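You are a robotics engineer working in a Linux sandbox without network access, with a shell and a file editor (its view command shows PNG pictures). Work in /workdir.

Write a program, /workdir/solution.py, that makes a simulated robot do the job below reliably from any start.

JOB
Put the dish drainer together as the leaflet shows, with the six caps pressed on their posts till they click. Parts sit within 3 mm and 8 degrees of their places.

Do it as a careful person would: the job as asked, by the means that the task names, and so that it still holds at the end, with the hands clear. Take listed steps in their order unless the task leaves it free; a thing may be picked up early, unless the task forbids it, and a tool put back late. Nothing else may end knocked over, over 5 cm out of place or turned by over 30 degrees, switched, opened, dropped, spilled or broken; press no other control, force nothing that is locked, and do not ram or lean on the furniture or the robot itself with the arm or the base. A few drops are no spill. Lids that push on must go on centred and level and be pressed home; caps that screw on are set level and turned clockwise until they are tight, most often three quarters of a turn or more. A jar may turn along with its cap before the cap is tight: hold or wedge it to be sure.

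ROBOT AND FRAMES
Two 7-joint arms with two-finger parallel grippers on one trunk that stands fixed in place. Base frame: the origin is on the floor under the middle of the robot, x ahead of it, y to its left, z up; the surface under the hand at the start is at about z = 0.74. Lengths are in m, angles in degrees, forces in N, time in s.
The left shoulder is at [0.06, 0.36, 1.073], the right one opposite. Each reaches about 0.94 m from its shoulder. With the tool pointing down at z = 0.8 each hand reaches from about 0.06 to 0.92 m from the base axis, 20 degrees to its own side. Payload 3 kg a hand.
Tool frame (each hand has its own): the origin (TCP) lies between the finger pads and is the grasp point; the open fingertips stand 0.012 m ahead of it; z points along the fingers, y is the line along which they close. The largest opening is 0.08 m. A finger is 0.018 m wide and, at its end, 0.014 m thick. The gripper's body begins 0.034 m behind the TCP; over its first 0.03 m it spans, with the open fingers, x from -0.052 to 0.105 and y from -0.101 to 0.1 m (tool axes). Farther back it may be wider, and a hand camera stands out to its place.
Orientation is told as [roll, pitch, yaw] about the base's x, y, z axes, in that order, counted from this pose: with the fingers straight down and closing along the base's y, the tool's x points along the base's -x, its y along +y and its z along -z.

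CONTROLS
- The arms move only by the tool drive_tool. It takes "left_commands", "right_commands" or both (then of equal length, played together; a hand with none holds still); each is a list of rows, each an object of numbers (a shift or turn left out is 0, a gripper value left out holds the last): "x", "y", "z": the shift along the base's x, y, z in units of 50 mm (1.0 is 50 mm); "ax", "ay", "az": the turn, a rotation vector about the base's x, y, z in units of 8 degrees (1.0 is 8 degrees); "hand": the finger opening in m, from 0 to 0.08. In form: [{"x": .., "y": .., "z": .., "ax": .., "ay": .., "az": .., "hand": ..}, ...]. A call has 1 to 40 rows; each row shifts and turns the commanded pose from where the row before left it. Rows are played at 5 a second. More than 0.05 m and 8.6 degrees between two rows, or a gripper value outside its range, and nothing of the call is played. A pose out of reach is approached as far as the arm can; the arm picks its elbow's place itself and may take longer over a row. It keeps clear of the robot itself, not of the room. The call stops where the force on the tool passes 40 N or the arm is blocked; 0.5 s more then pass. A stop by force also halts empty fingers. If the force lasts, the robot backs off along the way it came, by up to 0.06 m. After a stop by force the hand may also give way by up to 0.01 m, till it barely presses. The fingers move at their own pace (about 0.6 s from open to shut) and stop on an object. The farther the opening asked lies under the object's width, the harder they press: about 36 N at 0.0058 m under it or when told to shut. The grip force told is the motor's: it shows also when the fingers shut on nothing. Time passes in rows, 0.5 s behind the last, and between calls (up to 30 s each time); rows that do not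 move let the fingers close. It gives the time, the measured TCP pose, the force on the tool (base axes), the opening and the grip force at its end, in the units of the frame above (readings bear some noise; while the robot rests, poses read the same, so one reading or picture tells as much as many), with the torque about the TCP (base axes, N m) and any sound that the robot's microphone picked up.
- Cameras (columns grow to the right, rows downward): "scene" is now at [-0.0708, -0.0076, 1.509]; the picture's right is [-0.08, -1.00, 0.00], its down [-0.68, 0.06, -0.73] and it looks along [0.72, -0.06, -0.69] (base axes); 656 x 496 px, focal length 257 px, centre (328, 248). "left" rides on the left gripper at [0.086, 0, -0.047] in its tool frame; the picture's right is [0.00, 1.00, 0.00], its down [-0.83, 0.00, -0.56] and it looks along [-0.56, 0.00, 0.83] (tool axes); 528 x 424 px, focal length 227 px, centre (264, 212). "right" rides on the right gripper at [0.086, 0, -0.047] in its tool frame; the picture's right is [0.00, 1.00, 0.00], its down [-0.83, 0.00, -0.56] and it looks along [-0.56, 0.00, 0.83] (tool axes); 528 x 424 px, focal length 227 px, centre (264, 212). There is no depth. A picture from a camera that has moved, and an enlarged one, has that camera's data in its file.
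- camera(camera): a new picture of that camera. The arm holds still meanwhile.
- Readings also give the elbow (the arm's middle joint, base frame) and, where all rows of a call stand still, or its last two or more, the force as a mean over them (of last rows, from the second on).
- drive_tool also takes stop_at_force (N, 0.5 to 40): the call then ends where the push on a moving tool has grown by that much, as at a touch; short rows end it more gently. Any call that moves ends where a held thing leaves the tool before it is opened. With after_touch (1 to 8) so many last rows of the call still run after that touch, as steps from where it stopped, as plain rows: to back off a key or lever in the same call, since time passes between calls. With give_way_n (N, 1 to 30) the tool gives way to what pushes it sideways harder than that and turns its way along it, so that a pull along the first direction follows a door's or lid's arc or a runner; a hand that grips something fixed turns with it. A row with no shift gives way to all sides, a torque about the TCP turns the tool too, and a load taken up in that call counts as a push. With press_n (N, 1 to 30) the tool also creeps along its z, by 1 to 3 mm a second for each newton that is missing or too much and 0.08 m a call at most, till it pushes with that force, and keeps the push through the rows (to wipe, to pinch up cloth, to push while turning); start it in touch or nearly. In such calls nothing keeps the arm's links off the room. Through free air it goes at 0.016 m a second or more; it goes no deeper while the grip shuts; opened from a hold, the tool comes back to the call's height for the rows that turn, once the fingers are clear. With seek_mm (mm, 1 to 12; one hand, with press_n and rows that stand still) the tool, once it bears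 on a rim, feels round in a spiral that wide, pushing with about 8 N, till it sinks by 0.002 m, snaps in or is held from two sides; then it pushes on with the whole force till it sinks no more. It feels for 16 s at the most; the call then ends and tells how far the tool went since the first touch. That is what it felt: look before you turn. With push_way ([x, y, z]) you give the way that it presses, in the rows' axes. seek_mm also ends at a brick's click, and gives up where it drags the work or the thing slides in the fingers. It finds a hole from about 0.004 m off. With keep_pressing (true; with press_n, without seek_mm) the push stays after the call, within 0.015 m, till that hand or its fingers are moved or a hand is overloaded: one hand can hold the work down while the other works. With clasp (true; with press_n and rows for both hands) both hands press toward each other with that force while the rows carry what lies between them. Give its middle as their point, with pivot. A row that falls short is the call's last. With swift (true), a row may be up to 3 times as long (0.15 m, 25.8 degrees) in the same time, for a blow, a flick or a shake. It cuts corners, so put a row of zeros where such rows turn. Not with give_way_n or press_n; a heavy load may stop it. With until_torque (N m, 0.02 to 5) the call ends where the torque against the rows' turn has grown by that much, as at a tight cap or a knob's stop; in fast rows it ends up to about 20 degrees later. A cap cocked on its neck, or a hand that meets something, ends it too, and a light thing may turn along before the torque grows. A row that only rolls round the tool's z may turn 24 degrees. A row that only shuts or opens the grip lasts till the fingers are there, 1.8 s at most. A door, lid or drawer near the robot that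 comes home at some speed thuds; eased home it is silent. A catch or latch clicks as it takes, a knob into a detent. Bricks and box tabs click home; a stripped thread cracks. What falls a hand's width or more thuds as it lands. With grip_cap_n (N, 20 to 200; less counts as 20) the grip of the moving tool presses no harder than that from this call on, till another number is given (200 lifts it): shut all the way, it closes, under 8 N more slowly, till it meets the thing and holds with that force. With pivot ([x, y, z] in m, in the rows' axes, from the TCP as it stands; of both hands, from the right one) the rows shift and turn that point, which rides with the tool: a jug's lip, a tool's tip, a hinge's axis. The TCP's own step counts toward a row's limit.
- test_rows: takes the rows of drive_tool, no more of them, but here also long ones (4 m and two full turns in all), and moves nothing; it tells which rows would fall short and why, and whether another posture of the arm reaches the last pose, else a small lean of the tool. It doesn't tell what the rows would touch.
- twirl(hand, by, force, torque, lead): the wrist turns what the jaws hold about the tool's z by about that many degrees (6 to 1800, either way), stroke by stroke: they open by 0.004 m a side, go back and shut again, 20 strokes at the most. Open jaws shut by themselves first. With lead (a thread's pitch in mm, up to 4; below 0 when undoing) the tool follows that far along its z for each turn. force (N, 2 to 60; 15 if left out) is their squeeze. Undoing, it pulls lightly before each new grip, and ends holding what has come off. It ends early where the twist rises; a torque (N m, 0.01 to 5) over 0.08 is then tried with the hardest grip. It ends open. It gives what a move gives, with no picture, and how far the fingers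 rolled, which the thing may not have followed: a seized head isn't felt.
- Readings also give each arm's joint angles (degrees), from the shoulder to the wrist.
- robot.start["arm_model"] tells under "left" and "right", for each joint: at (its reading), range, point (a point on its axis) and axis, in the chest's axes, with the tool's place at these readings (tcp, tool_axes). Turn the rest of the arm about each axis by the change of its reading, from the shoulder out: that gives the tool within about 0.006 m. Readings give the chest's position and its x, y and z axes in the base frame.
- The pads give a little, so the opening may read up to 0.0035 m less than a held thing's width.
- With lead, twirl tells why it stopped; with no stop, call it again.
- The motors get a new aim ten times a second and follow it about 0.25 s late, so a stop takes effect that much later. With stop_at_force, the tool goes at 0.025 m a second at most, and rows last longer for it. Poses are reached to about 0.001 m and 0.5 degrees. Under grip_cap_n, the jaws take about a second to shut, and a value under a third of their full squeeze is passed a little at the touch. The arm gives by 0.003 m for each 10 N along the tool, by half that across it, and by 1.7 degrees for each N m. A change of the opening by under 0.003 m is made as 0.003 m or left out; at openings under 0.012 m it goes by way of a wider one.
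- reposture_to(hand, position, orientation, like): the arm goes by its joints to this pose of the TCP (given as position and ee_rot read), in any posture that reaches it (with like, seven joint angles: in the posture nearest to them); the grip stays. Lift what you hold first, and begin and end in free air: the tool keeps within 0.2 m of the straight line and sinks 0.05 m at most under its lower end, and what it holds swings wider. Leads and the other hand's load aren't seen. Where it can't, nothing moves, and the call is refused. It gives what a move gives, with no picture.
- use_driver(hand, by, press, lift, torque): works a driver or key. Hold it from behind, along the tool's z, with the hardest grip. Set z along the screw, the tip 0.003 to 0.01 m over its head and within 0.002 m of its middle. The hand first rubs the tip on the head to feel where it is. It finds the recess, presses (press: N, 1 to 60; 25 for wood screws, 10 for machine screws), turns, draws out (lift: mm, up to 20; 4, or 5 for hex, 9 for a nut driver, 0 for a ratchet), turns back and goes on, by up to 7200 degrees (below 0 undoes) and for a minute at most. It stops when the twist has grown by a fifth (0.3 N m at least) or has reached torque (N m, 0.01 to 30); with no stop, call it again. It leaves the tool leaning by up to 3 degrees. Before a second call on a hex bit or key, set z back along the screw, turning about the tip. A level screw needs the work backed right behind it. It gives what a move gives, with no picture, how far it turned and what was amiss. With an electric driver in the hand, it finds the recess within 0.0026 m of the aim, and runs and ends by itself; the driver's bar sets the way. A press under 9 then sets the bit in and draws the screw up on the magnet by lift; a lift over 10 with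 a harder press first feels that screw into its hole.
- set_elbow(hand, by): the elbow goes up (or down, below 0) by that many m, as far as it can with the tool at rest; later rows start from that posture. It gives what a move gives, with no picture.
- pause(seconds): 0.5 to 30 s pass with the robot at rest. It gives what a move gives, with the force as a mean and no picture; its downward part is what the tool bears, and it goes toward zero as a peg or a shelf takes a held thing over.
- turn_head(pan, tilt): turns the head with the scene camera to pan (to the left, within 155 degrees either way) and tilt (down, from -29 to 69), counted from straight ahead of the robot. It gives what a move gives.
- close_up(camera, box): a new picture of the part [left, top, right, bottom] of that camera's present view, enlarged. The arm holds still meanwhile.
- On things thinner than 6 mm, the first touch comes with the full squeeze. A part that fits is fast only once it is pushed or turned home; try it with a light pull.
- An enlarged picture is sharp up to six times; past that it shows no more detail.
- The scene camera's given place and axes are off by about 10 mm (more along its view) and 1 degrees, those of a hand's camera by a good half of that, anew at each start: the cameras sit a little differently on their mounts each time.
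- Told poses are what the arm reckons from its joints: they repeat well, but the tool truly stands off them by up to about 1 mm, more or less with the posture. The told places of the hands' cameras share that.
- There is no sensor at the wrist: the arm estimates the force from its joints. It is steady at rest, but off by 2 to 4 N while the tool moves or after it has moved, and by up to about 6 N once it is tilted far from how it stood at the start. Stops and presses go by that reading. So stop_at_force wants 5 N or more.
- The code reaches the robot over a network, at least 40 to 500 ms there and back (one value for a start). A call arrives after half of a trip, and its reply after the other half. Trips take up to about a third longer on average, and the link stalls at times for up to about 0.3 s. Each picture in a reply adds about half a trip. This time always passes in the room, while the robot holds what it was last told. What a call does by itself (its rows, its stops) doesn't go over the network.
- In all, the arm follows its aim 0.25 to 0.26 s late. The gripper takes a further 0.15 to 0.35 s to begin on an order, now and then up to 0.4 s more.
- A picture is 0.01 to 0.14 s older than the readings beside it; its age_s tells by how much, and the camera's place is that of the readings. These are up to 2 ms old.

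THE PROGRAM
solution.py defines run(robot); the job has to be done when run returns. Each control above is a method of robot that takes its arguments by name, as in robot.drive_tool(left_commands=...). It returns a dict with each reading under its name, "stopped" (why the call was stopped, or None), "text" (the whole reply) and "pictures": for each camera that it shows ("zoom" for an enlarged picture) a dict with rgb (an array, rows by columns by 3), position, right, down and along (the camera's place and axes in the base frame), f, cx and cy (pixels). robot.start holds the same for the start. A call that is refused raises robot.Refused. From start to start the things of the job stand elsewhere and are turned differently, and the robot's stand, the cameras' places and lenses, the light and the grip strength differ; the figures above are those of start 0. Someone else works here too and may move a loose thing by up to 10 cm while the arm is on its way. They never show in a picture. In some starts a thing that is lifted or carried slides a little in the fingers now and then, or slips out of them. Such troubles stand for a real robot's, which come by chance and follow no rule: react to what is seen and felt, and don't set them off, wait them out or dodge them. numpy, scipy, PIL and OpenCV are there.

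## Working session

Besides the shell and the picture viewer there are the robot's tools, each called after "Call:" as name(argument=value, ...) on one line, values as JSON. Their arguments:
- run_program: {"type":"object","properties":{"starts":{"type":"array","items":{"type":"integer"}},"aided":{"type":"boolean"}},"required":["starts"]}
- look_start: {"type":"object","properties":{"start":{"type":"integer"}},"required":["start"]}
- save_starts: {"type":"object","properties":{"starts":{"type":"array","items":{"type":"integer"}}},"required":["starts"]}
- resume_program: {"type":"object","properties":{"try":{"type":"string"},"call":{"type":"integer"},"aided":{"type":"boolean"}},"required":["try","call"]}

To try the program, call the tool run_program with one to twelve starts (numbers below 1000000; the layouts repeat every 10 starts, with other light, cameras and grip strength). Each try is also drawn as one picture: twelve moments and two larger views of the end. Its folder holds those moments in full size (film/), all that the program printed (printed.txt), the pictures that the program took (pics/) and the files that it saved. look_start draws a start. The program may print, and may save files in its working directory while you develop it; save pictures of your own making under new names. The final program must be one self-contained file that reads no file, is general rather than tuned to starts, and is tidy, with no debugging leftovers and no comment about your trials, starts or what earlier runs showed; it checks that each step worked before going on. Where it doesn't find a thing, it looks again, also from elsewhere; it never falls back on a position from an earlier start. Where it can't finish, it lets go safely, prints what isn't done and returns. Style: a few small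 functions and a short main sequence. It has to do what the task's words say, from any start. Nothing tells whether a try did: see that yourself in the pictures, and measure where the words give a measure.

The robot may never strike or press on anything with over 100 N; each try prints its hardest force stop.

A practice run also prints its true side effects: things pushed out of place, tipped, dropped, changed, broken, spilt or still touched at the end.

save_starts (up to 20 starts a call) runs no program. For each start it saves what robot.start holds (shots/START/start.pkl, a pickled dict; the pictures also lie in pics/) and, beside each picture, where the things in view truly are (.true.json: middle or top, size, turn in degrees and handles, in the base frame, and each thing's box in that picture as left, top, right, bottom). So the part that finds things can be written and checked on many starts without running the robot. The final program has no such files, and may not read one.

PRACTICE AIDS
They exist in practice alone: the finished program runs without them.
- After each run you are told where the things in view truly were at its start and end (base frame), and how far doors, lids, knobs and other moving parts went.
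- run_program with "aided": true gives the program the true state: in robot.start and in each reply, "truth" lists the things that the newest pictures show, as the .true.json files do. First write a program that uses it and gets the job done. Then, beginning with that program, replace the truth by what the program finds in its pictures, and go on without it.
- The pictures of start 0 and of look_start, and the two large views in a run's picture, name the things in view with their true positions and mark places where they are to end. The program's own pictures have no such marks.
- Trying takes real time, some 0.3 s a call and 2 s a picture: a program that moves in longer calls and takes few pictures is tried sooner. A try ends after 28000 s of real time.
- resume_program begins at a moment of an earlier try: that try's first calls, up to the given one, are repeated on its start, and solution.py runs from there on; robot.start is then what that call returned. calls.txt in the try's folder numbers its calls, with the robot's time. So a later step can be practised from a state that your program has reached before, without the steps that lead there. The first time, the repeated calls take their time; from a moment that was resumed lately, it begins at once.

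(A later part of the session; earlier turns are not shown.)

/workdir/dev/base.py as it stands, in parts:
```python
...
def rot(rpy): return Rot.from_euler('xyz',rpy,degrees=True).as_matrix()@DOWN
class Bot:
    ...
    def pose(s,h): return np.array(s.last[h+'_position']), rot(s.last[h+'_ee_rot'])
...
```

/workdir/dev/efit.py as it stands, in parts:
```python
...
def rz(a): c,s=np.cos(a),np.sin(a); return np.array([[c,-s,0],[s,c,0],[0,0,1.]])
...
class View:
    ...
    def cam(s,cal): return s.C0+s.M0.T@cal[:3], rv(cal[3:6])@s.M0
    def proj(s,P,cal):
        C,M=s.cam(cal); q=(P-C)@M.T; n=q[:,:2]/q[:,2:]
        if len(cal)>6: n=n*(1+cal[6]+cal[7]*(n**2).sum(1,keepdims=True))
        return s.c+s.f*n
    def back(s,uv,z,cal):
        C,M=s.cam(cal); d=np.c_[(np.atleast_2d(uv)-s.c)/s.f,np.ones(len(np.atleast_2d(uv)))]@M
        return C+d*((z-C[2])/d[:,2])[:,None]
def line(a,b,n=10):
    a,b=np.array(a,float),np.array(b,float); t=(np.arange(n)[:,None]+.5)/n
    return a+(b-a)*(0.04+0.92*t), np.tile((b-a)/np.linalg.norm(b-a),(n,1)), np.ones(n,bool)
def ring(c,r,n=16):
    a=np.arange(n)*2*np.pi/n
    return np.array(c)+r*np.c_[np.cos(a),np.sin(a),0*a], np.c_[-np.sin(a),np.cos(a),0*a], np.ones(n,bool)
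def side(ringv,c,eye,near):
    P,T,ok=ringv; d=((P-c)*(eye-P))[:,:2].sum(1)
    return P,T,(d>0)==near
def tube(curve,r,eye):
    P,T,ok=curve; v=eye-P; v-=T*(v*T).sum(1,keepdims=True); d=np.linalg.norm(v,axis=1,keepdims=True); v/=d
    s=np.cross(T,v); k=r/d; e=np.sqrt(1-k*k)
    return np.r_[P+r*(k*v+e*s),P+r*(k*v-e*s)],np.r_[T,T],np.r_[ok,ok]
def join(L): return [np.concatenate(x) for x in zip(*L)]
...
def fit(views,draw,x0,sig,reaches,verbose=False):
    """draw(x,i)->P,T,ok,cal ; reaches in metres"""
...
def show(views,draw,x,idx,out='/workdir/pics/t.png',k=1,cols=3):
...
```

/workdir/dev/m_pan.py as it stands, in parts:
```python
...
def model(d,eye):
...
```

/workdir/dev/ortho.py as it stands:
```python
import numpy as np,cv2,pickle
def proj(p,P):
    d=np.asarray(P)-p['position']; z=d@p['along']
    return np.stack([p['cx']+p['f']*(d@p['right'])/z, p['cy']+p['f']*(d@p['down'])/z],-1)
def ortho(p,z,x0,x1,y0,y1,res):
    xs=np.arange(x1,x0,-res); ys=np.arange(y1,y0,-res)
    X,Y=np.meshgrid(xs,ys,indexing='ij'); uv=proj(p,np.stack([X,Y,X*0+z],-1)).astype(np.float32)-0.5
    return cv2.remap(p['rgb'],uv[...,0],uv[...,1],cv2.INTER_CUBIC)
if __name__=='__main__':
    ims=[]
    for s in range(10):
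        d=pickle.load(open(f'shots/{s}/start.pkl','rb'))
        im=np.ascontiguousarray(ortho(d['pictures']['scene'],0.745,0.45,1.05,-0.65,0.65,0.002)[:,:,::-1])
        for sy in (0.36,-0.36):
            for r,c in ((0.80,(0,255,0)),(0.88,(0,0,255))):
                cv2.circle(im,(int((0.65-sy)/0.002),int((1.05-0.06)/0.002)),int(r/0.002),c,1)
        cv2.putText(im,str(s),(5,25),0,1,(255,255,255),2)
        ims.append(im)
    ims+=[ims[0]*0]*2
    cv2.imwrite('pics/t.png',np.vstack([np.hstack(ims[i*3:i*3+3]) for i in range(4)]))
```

View /workdir/pics/t.png

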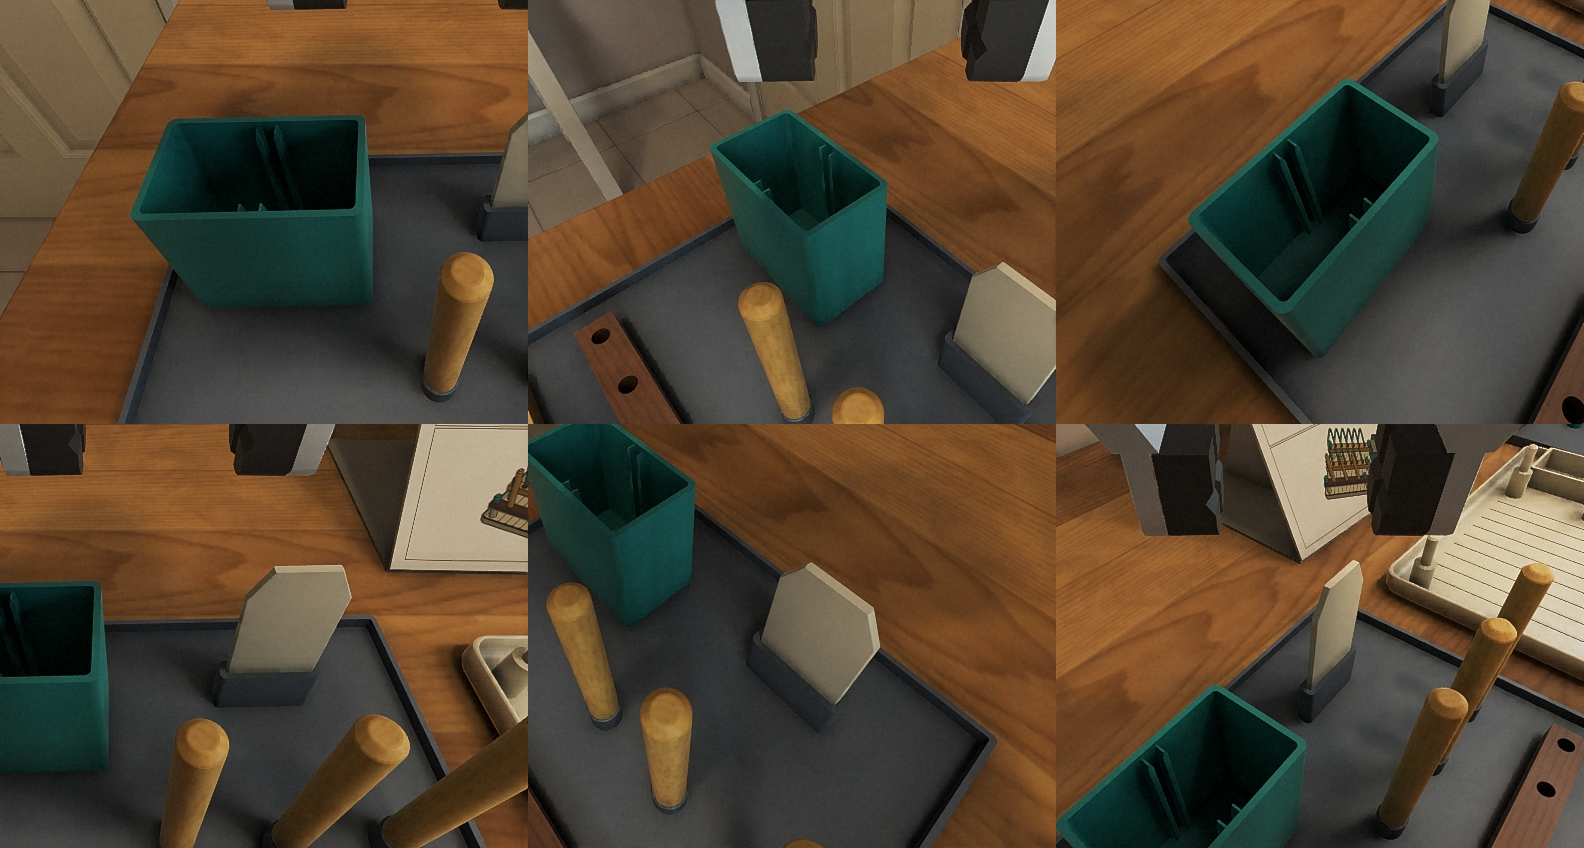

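```bash
cd /workdir; cat > dev/m_parts.py <<'E'
import sys; sys.path.insert(0,'/workdir/dev')
from efit import *
np.set_printoptions(precision=2,suppress=True,linewidth=160)
L=pickle.load(open('runs/007_start0/log.pkl','rb')); A=[View(p) for p in L]
calL=np.array([4.5,1.0,5.7,3.4,-10.3,2.5])*1e-3
def run(idx,cal,model,names,x0,sig,reaches=(.002,.0015,.001,.001,.0006,.0005),calsig=0):
    V=[A[i] for i in idx]; n=len(x0)
    def draw(x,i):
        c=x[n:]; R=rz(x[2]); t=np.array([x[0],x[1],0]); eye=R.T@(V[i].cam(c)[0]-t)
        P,T,ok=model(x[3:n],eye); return P@R.T+t,T@R.T,ok,c
    x,_=fit(V,draw,np.r_[x0,cal],np.r_[sig,np.ones(6)*calsig],reaches,1)
    print(dict(zip(names.split(),np.round(x*1e3,2).tolist())),x[n:]*1e3)
    return V,draw,x
def pan(d,eye):
    sx,sy,sa,sb,sw,sz=d; o=[]
    for x in(-.072,0,.078):
        for y in(.142,-.064):
            c=np.array([x,y,0.])
            o+=[ring([x,y,.796],.003),tube(line([x,y,.773],[x,y,.794],8),.0045,eye),side(ring([x,y,.772],.009,24),c,eye,True),
                tube(line([x,y,.749],[x,y,.772],8),.009,eye),side(ring([x,y,.747],.009,24),c,eye,True)]
    for w in(0,sw):
        a,b=sa+w,sb+w
        for k in(-1,1): o+=[line([sx+k*a,sy-b+.003,sz],[sx+k*a,sy+b-.003,sz]),line([sx-a+.003,sy+k*b,sz],[sx+a-.003,sy+k*b,sz])]
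    return join(o)
def bk(i,u,v,z,cal): return A[i].back(np.array([528.-u,424-v]),z,cal)[0]
if __name__=='__main__':
  def holder(d,eye):
    a,b,w,z,g,t,dp,zr=d; o=[]
    for ww in(0,w):
        for k in(-1,1): o+=[line([k*(a-ww),-b+.005,z],[k*(a-ww),b-.005,z]),line([-a+.005,k*(b-ww),z],[a-.005,k*(b-ww),z])]
    for gg in(-g-t,-g,g,g+t): o+=[line([a-w-dp,gg,zr-.035],[a-w-dp,gg,zr-.005])]
    return join(o)
  V,d,x=run([24,26,28],calL,holder,'x y yaw a b w z g t dp zr',[.847,.353,.035,.027,.044,.0025,.829,.0025,.002,.005,.82],[.01]*10+[0])
  show(V,d,x,range(3),'pics/a.png')
  def div(d,eye):
    t,w,z,wt,zs=d; o=[]
    o+=[line([k*t,-wt,z],[k*t,wt,z]) for k in(-1,1)]
    for k in(-1,1): o+=[line([-t,k*wt,z],[-t,k*w,zs]),line([-t,k*w,zs],[-t,k*w,.77])]
    return join(o)
  print(bk(25,275,141,.845,calL),bk(25,343,141,.845,calL))
  V,d,x=run([25,27,29],calL,div,'x y yaw t w z wt zs',[.866,.223,.035,.002,.023,.845,.014,.829],[.01]*8)
  show(V,d,x,range(3),'pics/b.png')
  best=None
  cv2.imwrite('pics/t.png',np.vstack([cv2.imread('pics/a.png'),cv2.imread('pics/b.png')]))
E
python3 dev/m_parts.py; python3 - <<'E'
import sys; sys.path.insert(0,'/workdir/dev')
import os; os.chdir('/workdir')
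from m_parts import *
# coarse search for the right camera on the untouched pan
def score(v,x,y,a):
    R=rz(a); eye=R.T@(v.C0-[x,y,0]); P,T,ok=pan([.028,-.119,.045,.028,.003,.767],eye); return P,T,ok,R
for i in (1,3,5):
    v=A[i]; gx=cv2.Sobel(v.img,cv2.CV_32F,1,0).sum(2); gy=cv2.Sobel(v.img,cv2.CV_32F,0,1).sum(2); best=[]
    P,T,ok,R=score(v,.8,-.06,0)
    for a in np.radians([-1,0,1]):
      for x in np.arange(.785,.82,.001):
        for y in np.arange(-.08,-.045,.001):
            W=P[ok]@rz(a).T+[x,y,0]; uv=v.proj(W,np.zeros(6)); d=v.proj(W+1e-4*T[ok],np.zeros(6))-uv; d/=np.linalg.norm(d,axis=1)[:,None]
            m=(uv>0).all(1)&(uv<[528,424]).all(1); u=uv[m].astype(int)
            best.append((np.sqrt(abs(gx[u[:,1],u[:,0]]*d[m,1]-gy[u[:,1],u[:,0]]*d[m,0])).sum(),x,y,a))
    print(i,np.array(max(best))*1e3)
E
```

```text
median |r| mm [0.26 0.05 0.37]
{'x': 847.39, 'y': 353.12, 'yaw': 30.33, 'a': 27.25, 'b': 44.32, 'w': 3.13, 'z': 828.26, 'g': 2.85, 't': 1.2, 'dp': 4.87, 'zr': 820.0} [  4.5   1.    5.7   3.4 -10.3   2.5]
[0.87 0.24 0.84] [0.87 0.21 0.84]
median |r| mm [0.05 0.08 0.03]
{'x': 865.02, 'y': 222.26, 'yaw': 27.37, 't': 2.09, 'w': 22.24, 'z': 845.97, 'wt': 13.8, 'zs': 830.6} [  4.5   1.    5.7   3.4 -10.3   2.5]
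1 [3678099.18     800.       -66.         0.  ]
3 [3006797.12     800.       -61.         0.  ]
5 [3897053.5      797.       -68.        17.45]
```

View /workdir/pics/t.png

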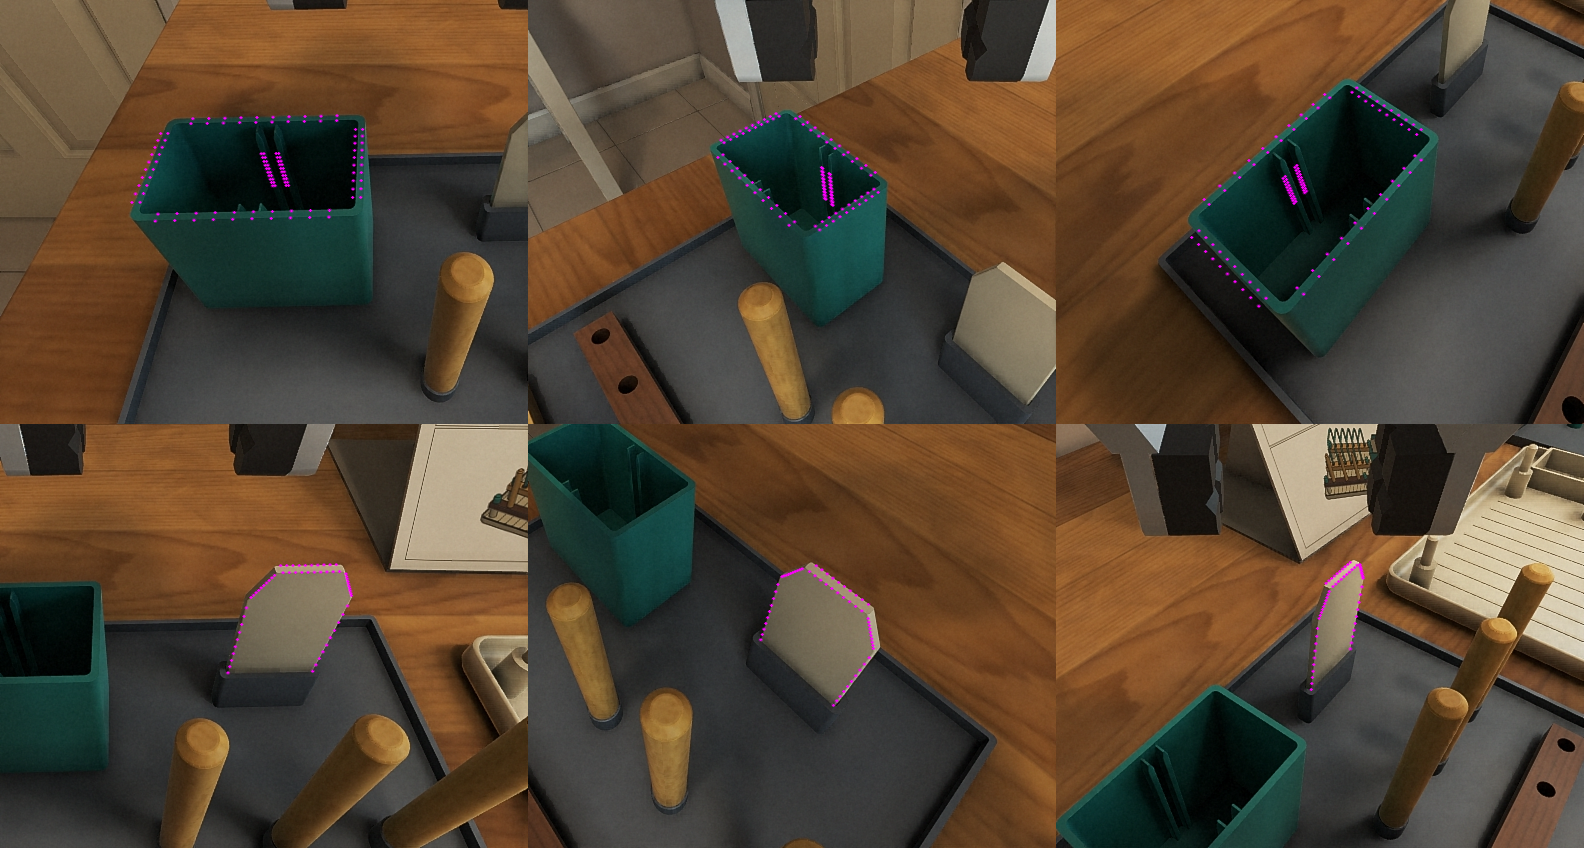

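```bash
cd /workdir; cat > dev/m_col.py <<'E'
import sys; sys.path.insert(0,'/workdir/dev')
import numpy as np,pickle,json,cv2
from ortho import proj
np.set_printoptions(precision=2,suppress=True,linewidth=200)
def col(p,P):
    uv=proj(p,P); m=(uv>1).all(1)&(uv<[527,423]).all(1)
    if m.sum()<3: return np.full(3,np.nan)
    u=uv[m].astype(int); c=np.log(p['rgb'][u[:,1],u[:,0]]+4.)
    return np.median(np.c_[c[:,0]-c[:,1],c[:,1]-c[:,2],c[:,1]],0)
for s in range(0,20):
    S=pickle.load(open(f'shots/{s}/start.pkl','rb')); T=json.load(open(f'shots/{s}/pics/000_scene.true.json'))['things']
    f=lambda n:[np.array(t['centre']) for t in T if t['name']==n]
    p=S['pictures']['left']; l=np.c_[np.zeros(20),np.linspace(-.06,.06,20),np.zeros(20)]
    r=f('plate rail')[0]; c=f('cup rail')[0]
    print(s,'rail',col(p,r+l+[0,0,.007]),'cup',col(p,c+l+[0,0,.007]),'mat',col(p,r+l+[.029,0,-.007]),'tab',col(p,l+[.62,r[1]-.22,.74]),'pan',col(p,l*.5+[.78,r[1]-.27,.747]))
E
python3 dev/m_col.py
cat > dev/m_parts2.py <<'E'
import sys; sys.path.insert(0,'/workdir/dev')
from m_parts import *
V,d,x=run([1,3,5,0,2,4],np.zeros(6),pan,'x y yaw sx sy sa sb sw sz',[.800,-.064,0,.028,-.119,.045,.028,.003,.767],[.01]*3+[0]*6,(.003,.003,.002,.002,.0015,.001,.001,.001),.008)
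V,d,x=run([1,3,5,0,2,4],x[-6:],pan,'x y yaw sx sy sa sb sw sz',x[:9],[.01]*9,(.001,.001,.0006,.0005,.0005),.008)
calR=x[-6:]; show(V,d,x,range(3),'pics/a.png')
def hoop(d,eye):
    w,r,zt,rb,zc,rc=d; o=[tube(line([0,-w+rb,zt],[0,w-rb,zt],8),r,eye)]
    a=np.linspace(.1,1.47,8)
    for k in(-1,1):
        o+=[tube(line([0,k*w,zc+.004],[0,k*w,zt-rb],12),r,eye),tube((np.c_[0*a,k*(w-rb+rb*np.cos(a)),zt-rb+rb*np.sin(a)],np.c_[0*a,-k*np.sin(a),np.cos(a)],a>0),r,eye),side(ring([0,k*w,zc],rc),np.array([0,k*w,0]),eye,True)]
    return join(o)
V,d,x=run([6,8,10],calR,hoop,'x y yaw w r zt rb zc rc',[.628,-.435,-.07,.039,.0036,.8335,.02,.7575,.006],[.01]*9); show(V,d,x,range(3),'pics/b.png')
def cap(d,eye):
    rt,zt,r,zb=d
    return join([ring([0,0,zt],rt),tube(line([0,0,zb],[0,0,zt-.004],6),r,eye),side(ring([0,0,zb],r,24),np.zeros(3),eye,True)])
V,d,x=run([7,9,11],calR,cap,'x y yaw rt zt r zb',[.641,-.35,0,.007,.760,.009,.744],[.01,.01,0]+[.01]*4); 
cv2.imwrite('pics/t.png',np.vstack([cv2.imread('pics/a.png'),cv2.imread('pics/b.png')]))
E
python3 dev/m_parts2.py
```

```text
0 rail [0.31 0.74 4.87] cup [0.49 0.44 4.19] mat [0.  0.  4.2] tab [0.42 0.63 4.65] pan [0.07 0.17 5.29]
1 rail [0.33 0.7  4.96] cup [0.47 0.39 4.09] mat [0.   0.01 4.16] tab [0.44 0.59 4.68] pan [0.07 0.2  5.4 ]
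2 rail [0.38 0.74 4.94] cup [0.5  0.39 3.97] mat [0.06 0.03 4.2 ] tab [0.46 0.56 4.66] pan [0.11 0.21 5.36]
3 rail [0.31 0.76 5.08] cup [0.45 0.41 3.99] mat [0.04 0.05 4.3 ] tab [0.44 0.55 4.64] pan [0.07 0.17 5.39]
4 rail [0.28 0.75 5.14] cup [0.45 0.4  4.08] mat [0.02 0.02 4.41] tab [0.37 0.63 5.04] pan [0.07 0.19 5.44]
5 rail [0.25 0.71 4.99] cup [0.42 0.34 4.14] mat [-0.05 -0.06  4.21] tab [0.39 0.58 4.56] pan [0.02 0.11 5.36]
6 rail [0.27 0.71 5.07] cup [0.43 0.37 4.08] mat [-0.01 -0.01  4.3 ] tab [0.4  0.54 4.71] pan [0.03 0.13 5.45]
7 rail [0.37 0.77 4.97] cup [0.5  0.41 4.11] mat [0.04 0.03 4.2 ] tab [0.49 0.59 4.59] pan [0.09 0.21 5.37]
8 rail [0.27 0.65 4.86] cup [0.41 0.35 4.25] mat [0.09 0.11 4.03] tab [0.38 0.52 4.49] pan [0.   0.14 5.33]
9 rail [0.21 0.73 5.22] cup [0.42 0.32 4.17] mat [ 0.01 -0.01  4.39] tab [0.4  0.64 4.89] pan [0.05 0.15 5.34]
10 rail [0.23 0.73 5.17] cup [0.44 0.39 4.18] mat [-0.02  0.    4.47] tab [0.36 0.5  4.78] pan [0.04 0.16 5.39]
11 rail [0.39 0.69 4.71] cup [0.51 0.4  3.94] mat [ 0.04 -0.02  3.92] tab [0.49 0.6  4.55] pan [0.1  0.2  5.29]
12 rail [0.2  0.6  5.25] cup [0.52 0.42 3.85] mat [0.19 0.6  5.27] tab [0.43 0.56 4.75] pan [0.09 0.15 5.33]
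13 rail [0.21 0.63 5.11] cup [0.41 0.34 4.09] mat [-0.06 -0.08  4.28] tab [0.34 0.49 4.67] pan [0.03 0.08 5.37]
14 rail [0.3  0.78 5.06] cup [0.35 0.25 4.01] mat [0.03 0.05 4.28] tab [0.41 0.57 4.77] pan [0.07 0.16 5.42]
15 rail [0.27 0.63 5.07] cup [0.39 0.29 4.14] mat [0.22 0.35 4.57] tab [0.39 0.51 4.71] pan [0.05 0.11 5.45]
16 rail [0.37 0.75 5.14] cup [0.52 0.4  4.38] mat [0.24 0.22 4.38] tab [0.5  0.64 4.78] pan [0.07 0.21 5.49]
17 rail [0.27 0.73 4.99] cup [0.41 0.37 4.04] mat [-0.03  0.    4.23] tab [0.38 0.57 4.61] pan [0.05 0.16 5.28]
18 rail [0.27 0.65 5.07] cup [0.44 0.32 4.05] mat [ 0.   -0.06  4.28] tab [0.4  0.5  4.79] pan [0.05 0.1  5.41]
19 rail [0.28 0.67 5.16] cup [0.14 0.1  4.3 ] mat [0.24 0.43 5.16] tab [0.45 0.51 4.76] pan [0.11 0.17 5.33]
median |r| mm [0.45 0.39 0.37 0.9  0.94 0.76]
{'x': 798.7, 'y': -63.78, 'yaw': 0.78, 'sx': 28.0, 'sy': -119.0, 'sa': 45.0, 'sb': 28.0, 'sw': 3.0, 'sz': 767.0} [ 0.89  0.06 -0.31 -2.58  0.15 -3.74]
median |r| mm [0.27 0.32 0.35 0.96 0.86 0.84]
{'x': 798.67, 'y': -63.87, 'yaw': 2.07, 'sx': 27.55, 'sy': -118.98, 'sa': 44.7, 'sb': 27.79, 'sw': 3.17, 'sz': 767.17} [ 0.88 -0.09 -0.12 -2.09  0.47 -3.82]
median |r| mm [0.39 0.29 0.18]
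{'x': 627.57, 'y': -435.34, 'yaw': -69.31, 'w': 39.91, 'r': 3.32, 'zt': 834.71, 'rb': 24.59, 'zc': 757.36, 'rc': 5.99} [ 0.88 -0.09 -0.12 -2.09  0.47 -3.82]
median |r| mm [0.19 0.07 0.12]
{'x': 640.45, 'y': -349.32, 'yaw': 0.0, 'rt': 6.97, 'zt': 760.1, 'r': 9.08, 'zb': 745.54} [ 0.88 -0.09 -0.12 -2.09  0.47 -3.82]
```

```bash
cd /workdir
python3 - <<'E'
import sys; sys.path.insert(0,'/workdir/dev')
from base import *
np.set_printoptions(precision=2,suppress=True,linewidth=200)
for run in ('006','007'):
  L=pickle.load(open(f'/workdir/runs/{run}_start0/log.pkl','rb'))
  for h in('left','right'):
    o=[]
    for p in L:
        if p['hand']!=h: continue
        R=rot(p['read'][h+'_ee_rot']); M=np.array([p['right'],p['down'],p['along']])
        o.append(np.r_[1e3*R.T@(p['position']-p['read'][h+'_position']),Rot.from_matrix(R.T@M.T@np.array([[0,1,0],[-.8265,0,-.563],[-.563,0,.8265]])).as_rotvec(degrees=True)])
    print(run,h,len(o),np.mean(o,0),np.std(o,0))
E
cat dev/base.py > solution.py; cat >> solution.py <<'E'
def run(robot):
    b=Bot(robot); rng=np.random.default_rng(0); h='left'; np.set_printoptions(precision=2,suppress=True,linewidth=200)
    aim=list(b.pose(h))
    def go(p,R,n=None,tail=1,**k):
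        d=p-aim[0]; w=Rot.from_matrix(R@aim[1].T).as_rotvec(degrees=True)
        n=n or int(max(1,np.ceil(np.linalg.norm(d)/.04),np.ceil(np.linalg.norm(w)/7.5)))
        row=dict(zip(('x','y','z','ax','ay','az'),map(float,np.r_[d/n/0.05,w/n/8])))
        b.last=robot.drive_tool(left_commands=[row]*n+[{}]*tail,**k); aim[:]=p,R
        q,S=b.pose(h); return np.r_[1e3*(q-p),Rot.from_matrix(S@R.T).as_rotvec(degrees=True),b.last['left_ft_force']]
    b.go('right',[0.5,-0.45,1.0])
    R=rot([0,0,-90]); P=np.array([.68,.05,.86])
    print(go(P,R))
    for name,size,n,tail in (('30mm',.03,1,1),('30mm notail',.03,1,0),('30mm long tail',.03,1,6),('30mm slow',.03,8,1),('3mm',.003,1,1),('1mm',.001,1,1)):
        E=[]
        for i in range(12):
            d=rng.normal(size=3); d*=size/np.linalg.norm(d)/2*(1 if i%2 else -1); E.append(go(P+d,R,n,tail))
        print(name,np.mean(E,0),np.std(E,0))
    print('creep')
    go(P,R)
    for i in range(14): print(i,go(P+[0,.0002*i,0],R))
    print('descend')
    for i in range(8): print(i,go(P+[0,0,-.002*i],R))
    print('rest'); 
    for i in range(3): print(go(aim[0],R,1,8))
    print(b.last['text'])
E
```

```text
006 left 27 [ 86.24  -0.62 -48.4   -0.01   0.01   0.02] [0.6  0.38 0.2  0.03 0.03 0.09]
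006 right 3 [ 84.92   0.21 -47.82   0.02   0.08   0.01] [0.04 0.05 0.03 0.   0.   0.  ]
007 left 12 [ 85.92  -0.59 -47.95  -0.     0.05   0.05] [0.82 0.56 0.43 0.05 0.03 0.06]
007 right 18 [ 85.7    0.22 -48.11   0.02   0.04   0.05] [0.28 0.4  0.24 0.04 0.04 0.06]
```

Call:
run_program(starts=[0], aided=true)

```text
start 0: the program ran to its end; ended at 157 s after 100 calls; force stops 0; side effects: none; picture: runs/008_start0/film.png
truly, at the start (base frame, m): plate rail middle [0.617, 0.271, 0.751], turned -88.0 degrees; plate rail middle [0.671, 0.273, 0.751], turned -88.0 degrees; cup rail middle [0.725, 0.274, 0.751], turned -88.0 degrees; plate hoop middle [0.628, -0.435, 0.791], turned -94.0 degrees; plate hoop middle [0.68, -0.439, 0.791], turned -94.0 degrees; plate hoop middle [0.731, -0.442, 0.791], turned -94.0 degrees; plate hoop middle [0.783, -0.446, 0.791], turned -94.0 degrees; plate hoop middle [0.835, -0.449, 0.791], turned -94.0 degrees; plate hoop middle [0.887, -0.453, 0.791], turned -94.0 degrees; cup peg middle [0.784, 0.276, 0.802], turned -88.0 degrees; cup peg middle [0.786, 0.226, 0.802], turned -88.0 degrees; cup peg middle [0.787, 0.176, 0.802], turned -88.0 degrees; cutlery holder middle [0.847, 0.353, 0.786], turned 2.0 degrees; cutlery divider middle [0.866, 0.223, 0.794], turned -88.0 degrees; post cap middle [0.664, -0.549, 0.748], turned 86.0 degrees; post cap middle [0.641, -0.35, 0.752], turned 78.0 degrees
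truly, at the end (base frame, m): plate rail middle [0.617, 0.271, 0.751], turned -88.0 degrees; plate rail middle [0.671, 0.273, 0.751], turned -88.0 degrees; cup rail middle [0.725, 0.274, 0.751], turned -88.0 degrees; plate hoop middle [0.628, -0.435, 0.791], turned -94.0 degrees; plate hoop middle [0.68, -0.439, 0.791], turned -94.0 degrees; plate hoop middle [0.731, -0.442, 0.791], turned -94.0 degrees; plate hoop middle [0.783, -0.446, 0.791], turned -94.0 degrees; plate hoop middle [0.835, -0.449, 0.791], turned -94.0 degrees; plate hoop middle [0.887, -0.453, 0.791], turned -94.0 degrees; cup peg middle [0.784, 0.276, 0.802], turned -88.0 degrees; cup peg middle [0.786, 0.226, 0.802], turned -88.0 degrees; cup peg middle [0.787, 0.176, 0.802], turned -88.0 degrees; cutlery holder middle [0.847, 0.353, 0.786], turned 2.0 degrees; cutlery divider middle [0.866, 0.223, 0.794], turned -88.0 degrees; post cap middle [0.664, -0.549, 0.748], turned 86.0 degrees; post cap middle [0.641, -0.35, 0.752], turned 78.0 degrees
   0.34 -0.49 -0.9 ] [0.34 0.24 0.22 0.   0.   0.   0.53 0.72 0.83]
30mm slow [ 0.35 -0.72  0.47 -0.05  0.09 -0.02  0.62 -0.42 -0.89] [0.28 0.29 0.24 0.05 0.03 0.04 1.19 0.89 0.93]
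3mm [ 0.08 -0.34  0.69 -0.09  0.09 -0.    1.58 -1.   -1.61] [0.27 0.21 0.21 0.03 0.03 0.   0.63 0.43 0.76]
1mm [ 0.23 -0.16  0.41 -0.1   0.09 -0.   -0.22 -1.75 -1.32] [0.33 0.41 0.24 0.   0.03 0.   0.93 0.81 0.4 ]
creep
0 [ 0.2 -1.   0.5 -0.1  0.1 -0.  -0.5 -1.  -1. ]
1 [ 0.6 -0.1  0.8 -0.1  0.1 -0.   0.5 -1.5 -1.7]
2 [ 0.5 -0.4  0.7 -0.1  0.1 -0.   0.2 -0.9 -1.4]
3 [ 0.5 -0.6  0.7 -0.1  0.1 -0.   0.4 -1.3 -1.5]
4 [ 0.5 -0.8  0.7 -0.1  0.1 -0.   0.6 -1.2 -1.7]
5 [ 0.5 -1.   0.7 -0.1  0.1 -0.   0.4 -1.  -1.6]
6 [ 0.5 -0.7  0.8 -0.1  0.1 -0.  -0.5  0.2 -1.6]
7 [ 0.4 -0.9  0.6 -0.1  0.1 -0.  -0.4  0.3 -1.5]
8 [ 0.5 -1.1  0.6 -0.1  0.1 -0.  -0.4  0.3 -1.4]
9 [ 0.3 -0.2  0.7 -0.1  0.1 -0.  -0.7  0.4 -2.1]
10 [ 0.2 -0.5  0.6 -0.1  0.1 -0.  -0.7  0.3 -2.1]
11 [ 0.2 -0.6  0.6 -0.1  0.1 -0.  -0.9  0.3 -1.9]
12 [ 0.2 -0.9  0.7 -0.1  0.1 -0.  -0.6  0.1 -2.1]
13 [ 0.4  0.2  0.3 -0.   0.1 -0.  -1.  -0.1 -1.4]
descend
0 [ 0.  -0.5  0.9 -0.1  0.1 -0.  -0.6  0.1 -0.7]
1 [ 0.1 -0.6  0.7 -0.1  0.1 -0.   0.3 -0.2 -1.6]
2 [ 0.2 -0.4  0.7 -0.1  0.1 -0.   1.6 -0.8 -1.3]
3 [ 0.  -0.4  0.8 -0.1  0.1 -0.   0.5 -1.4 -1.9]
4 [ 0.2 -0.4  0.4 -0.1  0.1 -0.   2.8  0.  -0.3]
5 [ 0.  -0.4  0.2 -0.1  0.1 -0.   2.4 -0.3 -1. ]
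6 [-0.1 -0.4  0.3 -0.1  0.1 -0.   0.1 -1.1 -0.4]
7 [ 0.  -0.4  0.4 -0.1  0.1 -0.   1.3 -1.4 -1.8]
rest
[ 0.1 -0.4  0.4 -0.1  0.1 -0.   1.2 -1.4 -1.9]
[ 0.  -0.4  0.4 -0.1  0.1 -0.   1.3 -1.5 -1.9]
[ 0.  -0.4  0.4 -0.1  0.1 -0.   1.4 -1.4 -1.9]
clock: 157.0
left_position: [0.68, 0.0496, 0.8464]
left_ee_rot: [-0.1, -0.1, -90.0]
left_ft_force: [1.4, -1.4, -1.9]
left_mean force: [1.29, -1.37, -1.85]
left_wrist_torque: [-0.08, -0.01, 0.03]
left_width: 0.0801
left_finger_force: 0.0
left_joint angles: [16.2, 41.8, 12.2, 92.1, -11.0, 47.3, -57.1]
left_elbow: [0.3151, 0.268, 1.2549]
right_position: [0.4994, -0.4499, 1.0002]
right_ee_rot: [-0.1, 0.0, 0.1]
right_ft_force: [0.2, 0.5, -0.4]
right_mean force: [0.24, 0.5, -0.41]
right_wrist_torque: [-0.04, -0.28, -0.13]
right_width: 0.0801
right_finger_force: 0.0
right_joint angles: [-3.9, -11.6, -7.6, 142.9, -2.1, 48.6, -10.1]
right_elbow: [0.076, -0.3721, 1.3991]
left joints allow a turn about the tool's z of: [170.0, -210.0]
chest position: [-0.0, 0.0, 1.0732]
chest axes: [[1.0, 0.0, 0.0], [0.0, 1.0, 0.0], [0.0, 0.0, 1.0]]
head pan, tilt: [-4.7, 43.4]
```

```bash
cd /workdir; head -7 runs/008_start0/printed.txt | cut -c1-170; python3 - <<'E'
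import sys; sys.path.insert(0,'/workdir/dev')
from base import *
np.set_printoptions(precision=2,suppress=True,linewidth=200)
for h in('left','right'):
    A=[];b=[];inf=[]
    for run in ('004','006','007'):
      for p in pickle.load(open(f'/workdir/runs/{run}_start0/log.pkl','rb')):
        if p['hand']!=h: continue
        key=(run,tuple(p['read'][h+'_position']))
        if inf and inf[-1][0]==key: continue
        R=rot(p['read'][h+'_ee_rot']); A.append(np.c_[R,np.eye(3)]); b.append(1e3*(p['position']-p['read'][h+'_position'])); inf.append((key,p['read'][h+'_ee_rot']))
    x=np.linalg.lstsq(np.vstack(A),np.concatenate(b),rcond=None)[0]; print(h,x)
    for a,bb,i in zip(A,b,inf): print('  ',i[0][0],np.array(i[0][1]),np.array(i[1]),bb-a[:,:3]@[86,0,-48])
E
```

```text
right 1.9 [0.4993, -0.45, 1.0001] [0.0, -0.1, 0.1] F [0.6, -0.3, -0.1] w 0.0801 0.0 None
[ 0.2 -0.4  0.9 -0.1  0.2 -0.2  0.7 -1.8  0.5]
30mm [-0.14 -0.53  0.59 -0.09  0.13 -0.04  0.76 -1.03 -1.11] [0.25 0.27 0.31 0.03 0.06 0.05 1.17 0.87 0.81]
30mm notail [-0.3  -0.54  0.36 -0.05  0.04 -0.03  0.33 -0.41 -0.97] [0.27 0.44 0.42 0.05 0.06 0.05 0.6  1.09 1.24]
30mm long tail [-0.08 -0.47  0.51 -0.1   0.1  -0.    0.34 -0.49 -0.9 ] [0.34 0.24 0.22 0.   0.   0.   0.53 0.72 0.83]
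30mm slow [ 0.35 -0.72  0.47 -0.05  0.09 -0.02  0.62 -0.42 -0.89] [0.28 0.29 0.24 0.05 0.03 0.04 1.19 0.89 0.93]
3mm [ 0.08 -0.34  0.69 -0.09  0.09 -0.    1.58 -1.   -1.61] [0.27 0.21 0.21 0.03 0.03 0.   0.63 0.43 0.76]
left [ 85.77   0.02 -47.53  -0.84  -0.62   0.74]
   004 [0.66 0.27 0.88] [0. 0. 0.] [-0.6 -0.3  0.5]
   004 [0.85 0.29 0.92] [0.  0.  0.1] [-0.5  -0.25  0.3 ]
   004 [0.85 0.29 0.95] [ 0.   0.  59.9] [-0.57 -0.6   0.1 ]
   006 [0.61 0.27 0.91] [0. 0. 0.] [-0.7 -0.8  0.4]
   006 [0.62 0.31 0.92] [  0.    0.  -49.9] [-0.61 -0.98  0.4 ]
   006 [0.62 0.23 0.92] [ 0.1 -0.1 50.1] [-0.65 -0.41  0.35]
   006 [0.68 0.27 0.9 ] [-0.3 25.1 -0.1] [-0.58 -0.65  0.25]
   006 [0.66 0.26 0.92] [ 0.3 15.  89.9] [-0.73 -0.55  0.08]
   006 [0.66 0.28 0.92] [ -0.1  15.2 -89.9] [-0.76 -0.81  0.33]
   006 [0.6  0.27 1.  ] [ 0.1  9.9 -0.1] [-0.53 -0.55  0.13]
   006 [ 0.63 -0.04  0.91] [ 0.1 -0.1  0.1] [-0.92 -0.77  0.55]
   006 [0.64 0.   0.92] [  0.1   0.1 -50.2] [-0.64 -1.15  0.15]
   006 [ 0.68 -0.01  0.93] [  0.   10.  -89.8] [-0.83 -0.66  0.3 ]
   006 [ 0.69 -0.03  0.92] [ -3.3  17.4 -46. ] [-0.54 -0.24  0.45]
   006 [ 0.66 -0.05  0.92] [-0.2  9.9 40.2] [-0.79 -0.57  0.13]
   007 [0.55 0.2  0.99] [  0.2 -45.2 -90.1] [-1.   -1.06  0.4 ]
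   007 [0.55 0.2  0.99] [  0.1 -45.1 -90.1] [-0.98 -1.31  0.74]
   007 [0.79 0.18 0.95] [ 0.4 -0.1  0.1] [-0.82 -0.61  0.25]
   007 [0.55 0.2  0.97] [-0.2 -0.1 -0.3] [-0.62 -0.82  0.55]
   007 [0.81 0.29 0.94] [-0.1 -4.9  0. ] [-0.71 -0.38 -0.58]
   007 [0.82 0.25 0.95] [ 0.1 -5.2 49.9] [-0.8  -0.11  0.39]
   007 [0.82 0.33 0.95] [  0.1  -4.8 -50.1] [-0.59 -0.77  0.26]
right [ 85.59  -0.07 -47.67  -0.43   0.25   0.44]
   004 [ 0.74 -0.06  0.92] [0.  0.  0.1] [-0.2   0.15  0.1 ]
   004 [ 0.76 -0.06  0.93] [ 0.  10.4  0. ] [ 0.02 -0.1   0.36]
   004 [ 0.7  -0.42  0.92] [0.  0.2 0. ] [0.03 0.3  0.  ]
   004 [ 0.56 -0.42  0.84] [  0.1 -20.2   0. ] [0.28 0.28 0.25]
   006 [ 0.55 -0.12  1.05] [ -0.2 -50.2  89.9] [-0.27  0.83  0.75]
   007 [ 0.71 -0.06  0.91] [-0.2 -9.9  0.2] [-0.13  0.06  0.5 ]
   007 [ 0.75 -0.12  0.92] [ 0.1 -5.2 49.9] [-0.3   0.69 -0.11]
   007 [ 0.72 -0.01  0.92] [  0.  -10.1 -30.3] [-0.13 -0.26  0.13]
   007 [ 0.56 -0.43  0.89] [ -0.2 -19.7   0.3] [0.25 0.44 0.2 ]
   007 [ 0.59 -0.48  0.92] [  0.2 -10.   50. ] [-0.03  0.97  0.36]
   007 [ 0.59 -0.39  0.92] [ -0.1 -10.4 -50.2] [-0.37 -0.3   0.01]
   007 [ 0.63 -0.44  0.88] [ 0.2  0.2 85.8] [-0.38  0.61  0.5 ]
   007 [ 0.63 -0.43  0.9 ] [-0.1  0.2 86.2] [-0.13  0.44 -0.1 ]
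   007 [ 0.55 -0.    0.95] [ 0.4 -0.1 -0.2] [-0.12  0.33 -0.15]
   007 [ 0.55 -0.    1.  ] [  0.1 -45.   90. ] [-0.28  0.45  0.27]
```

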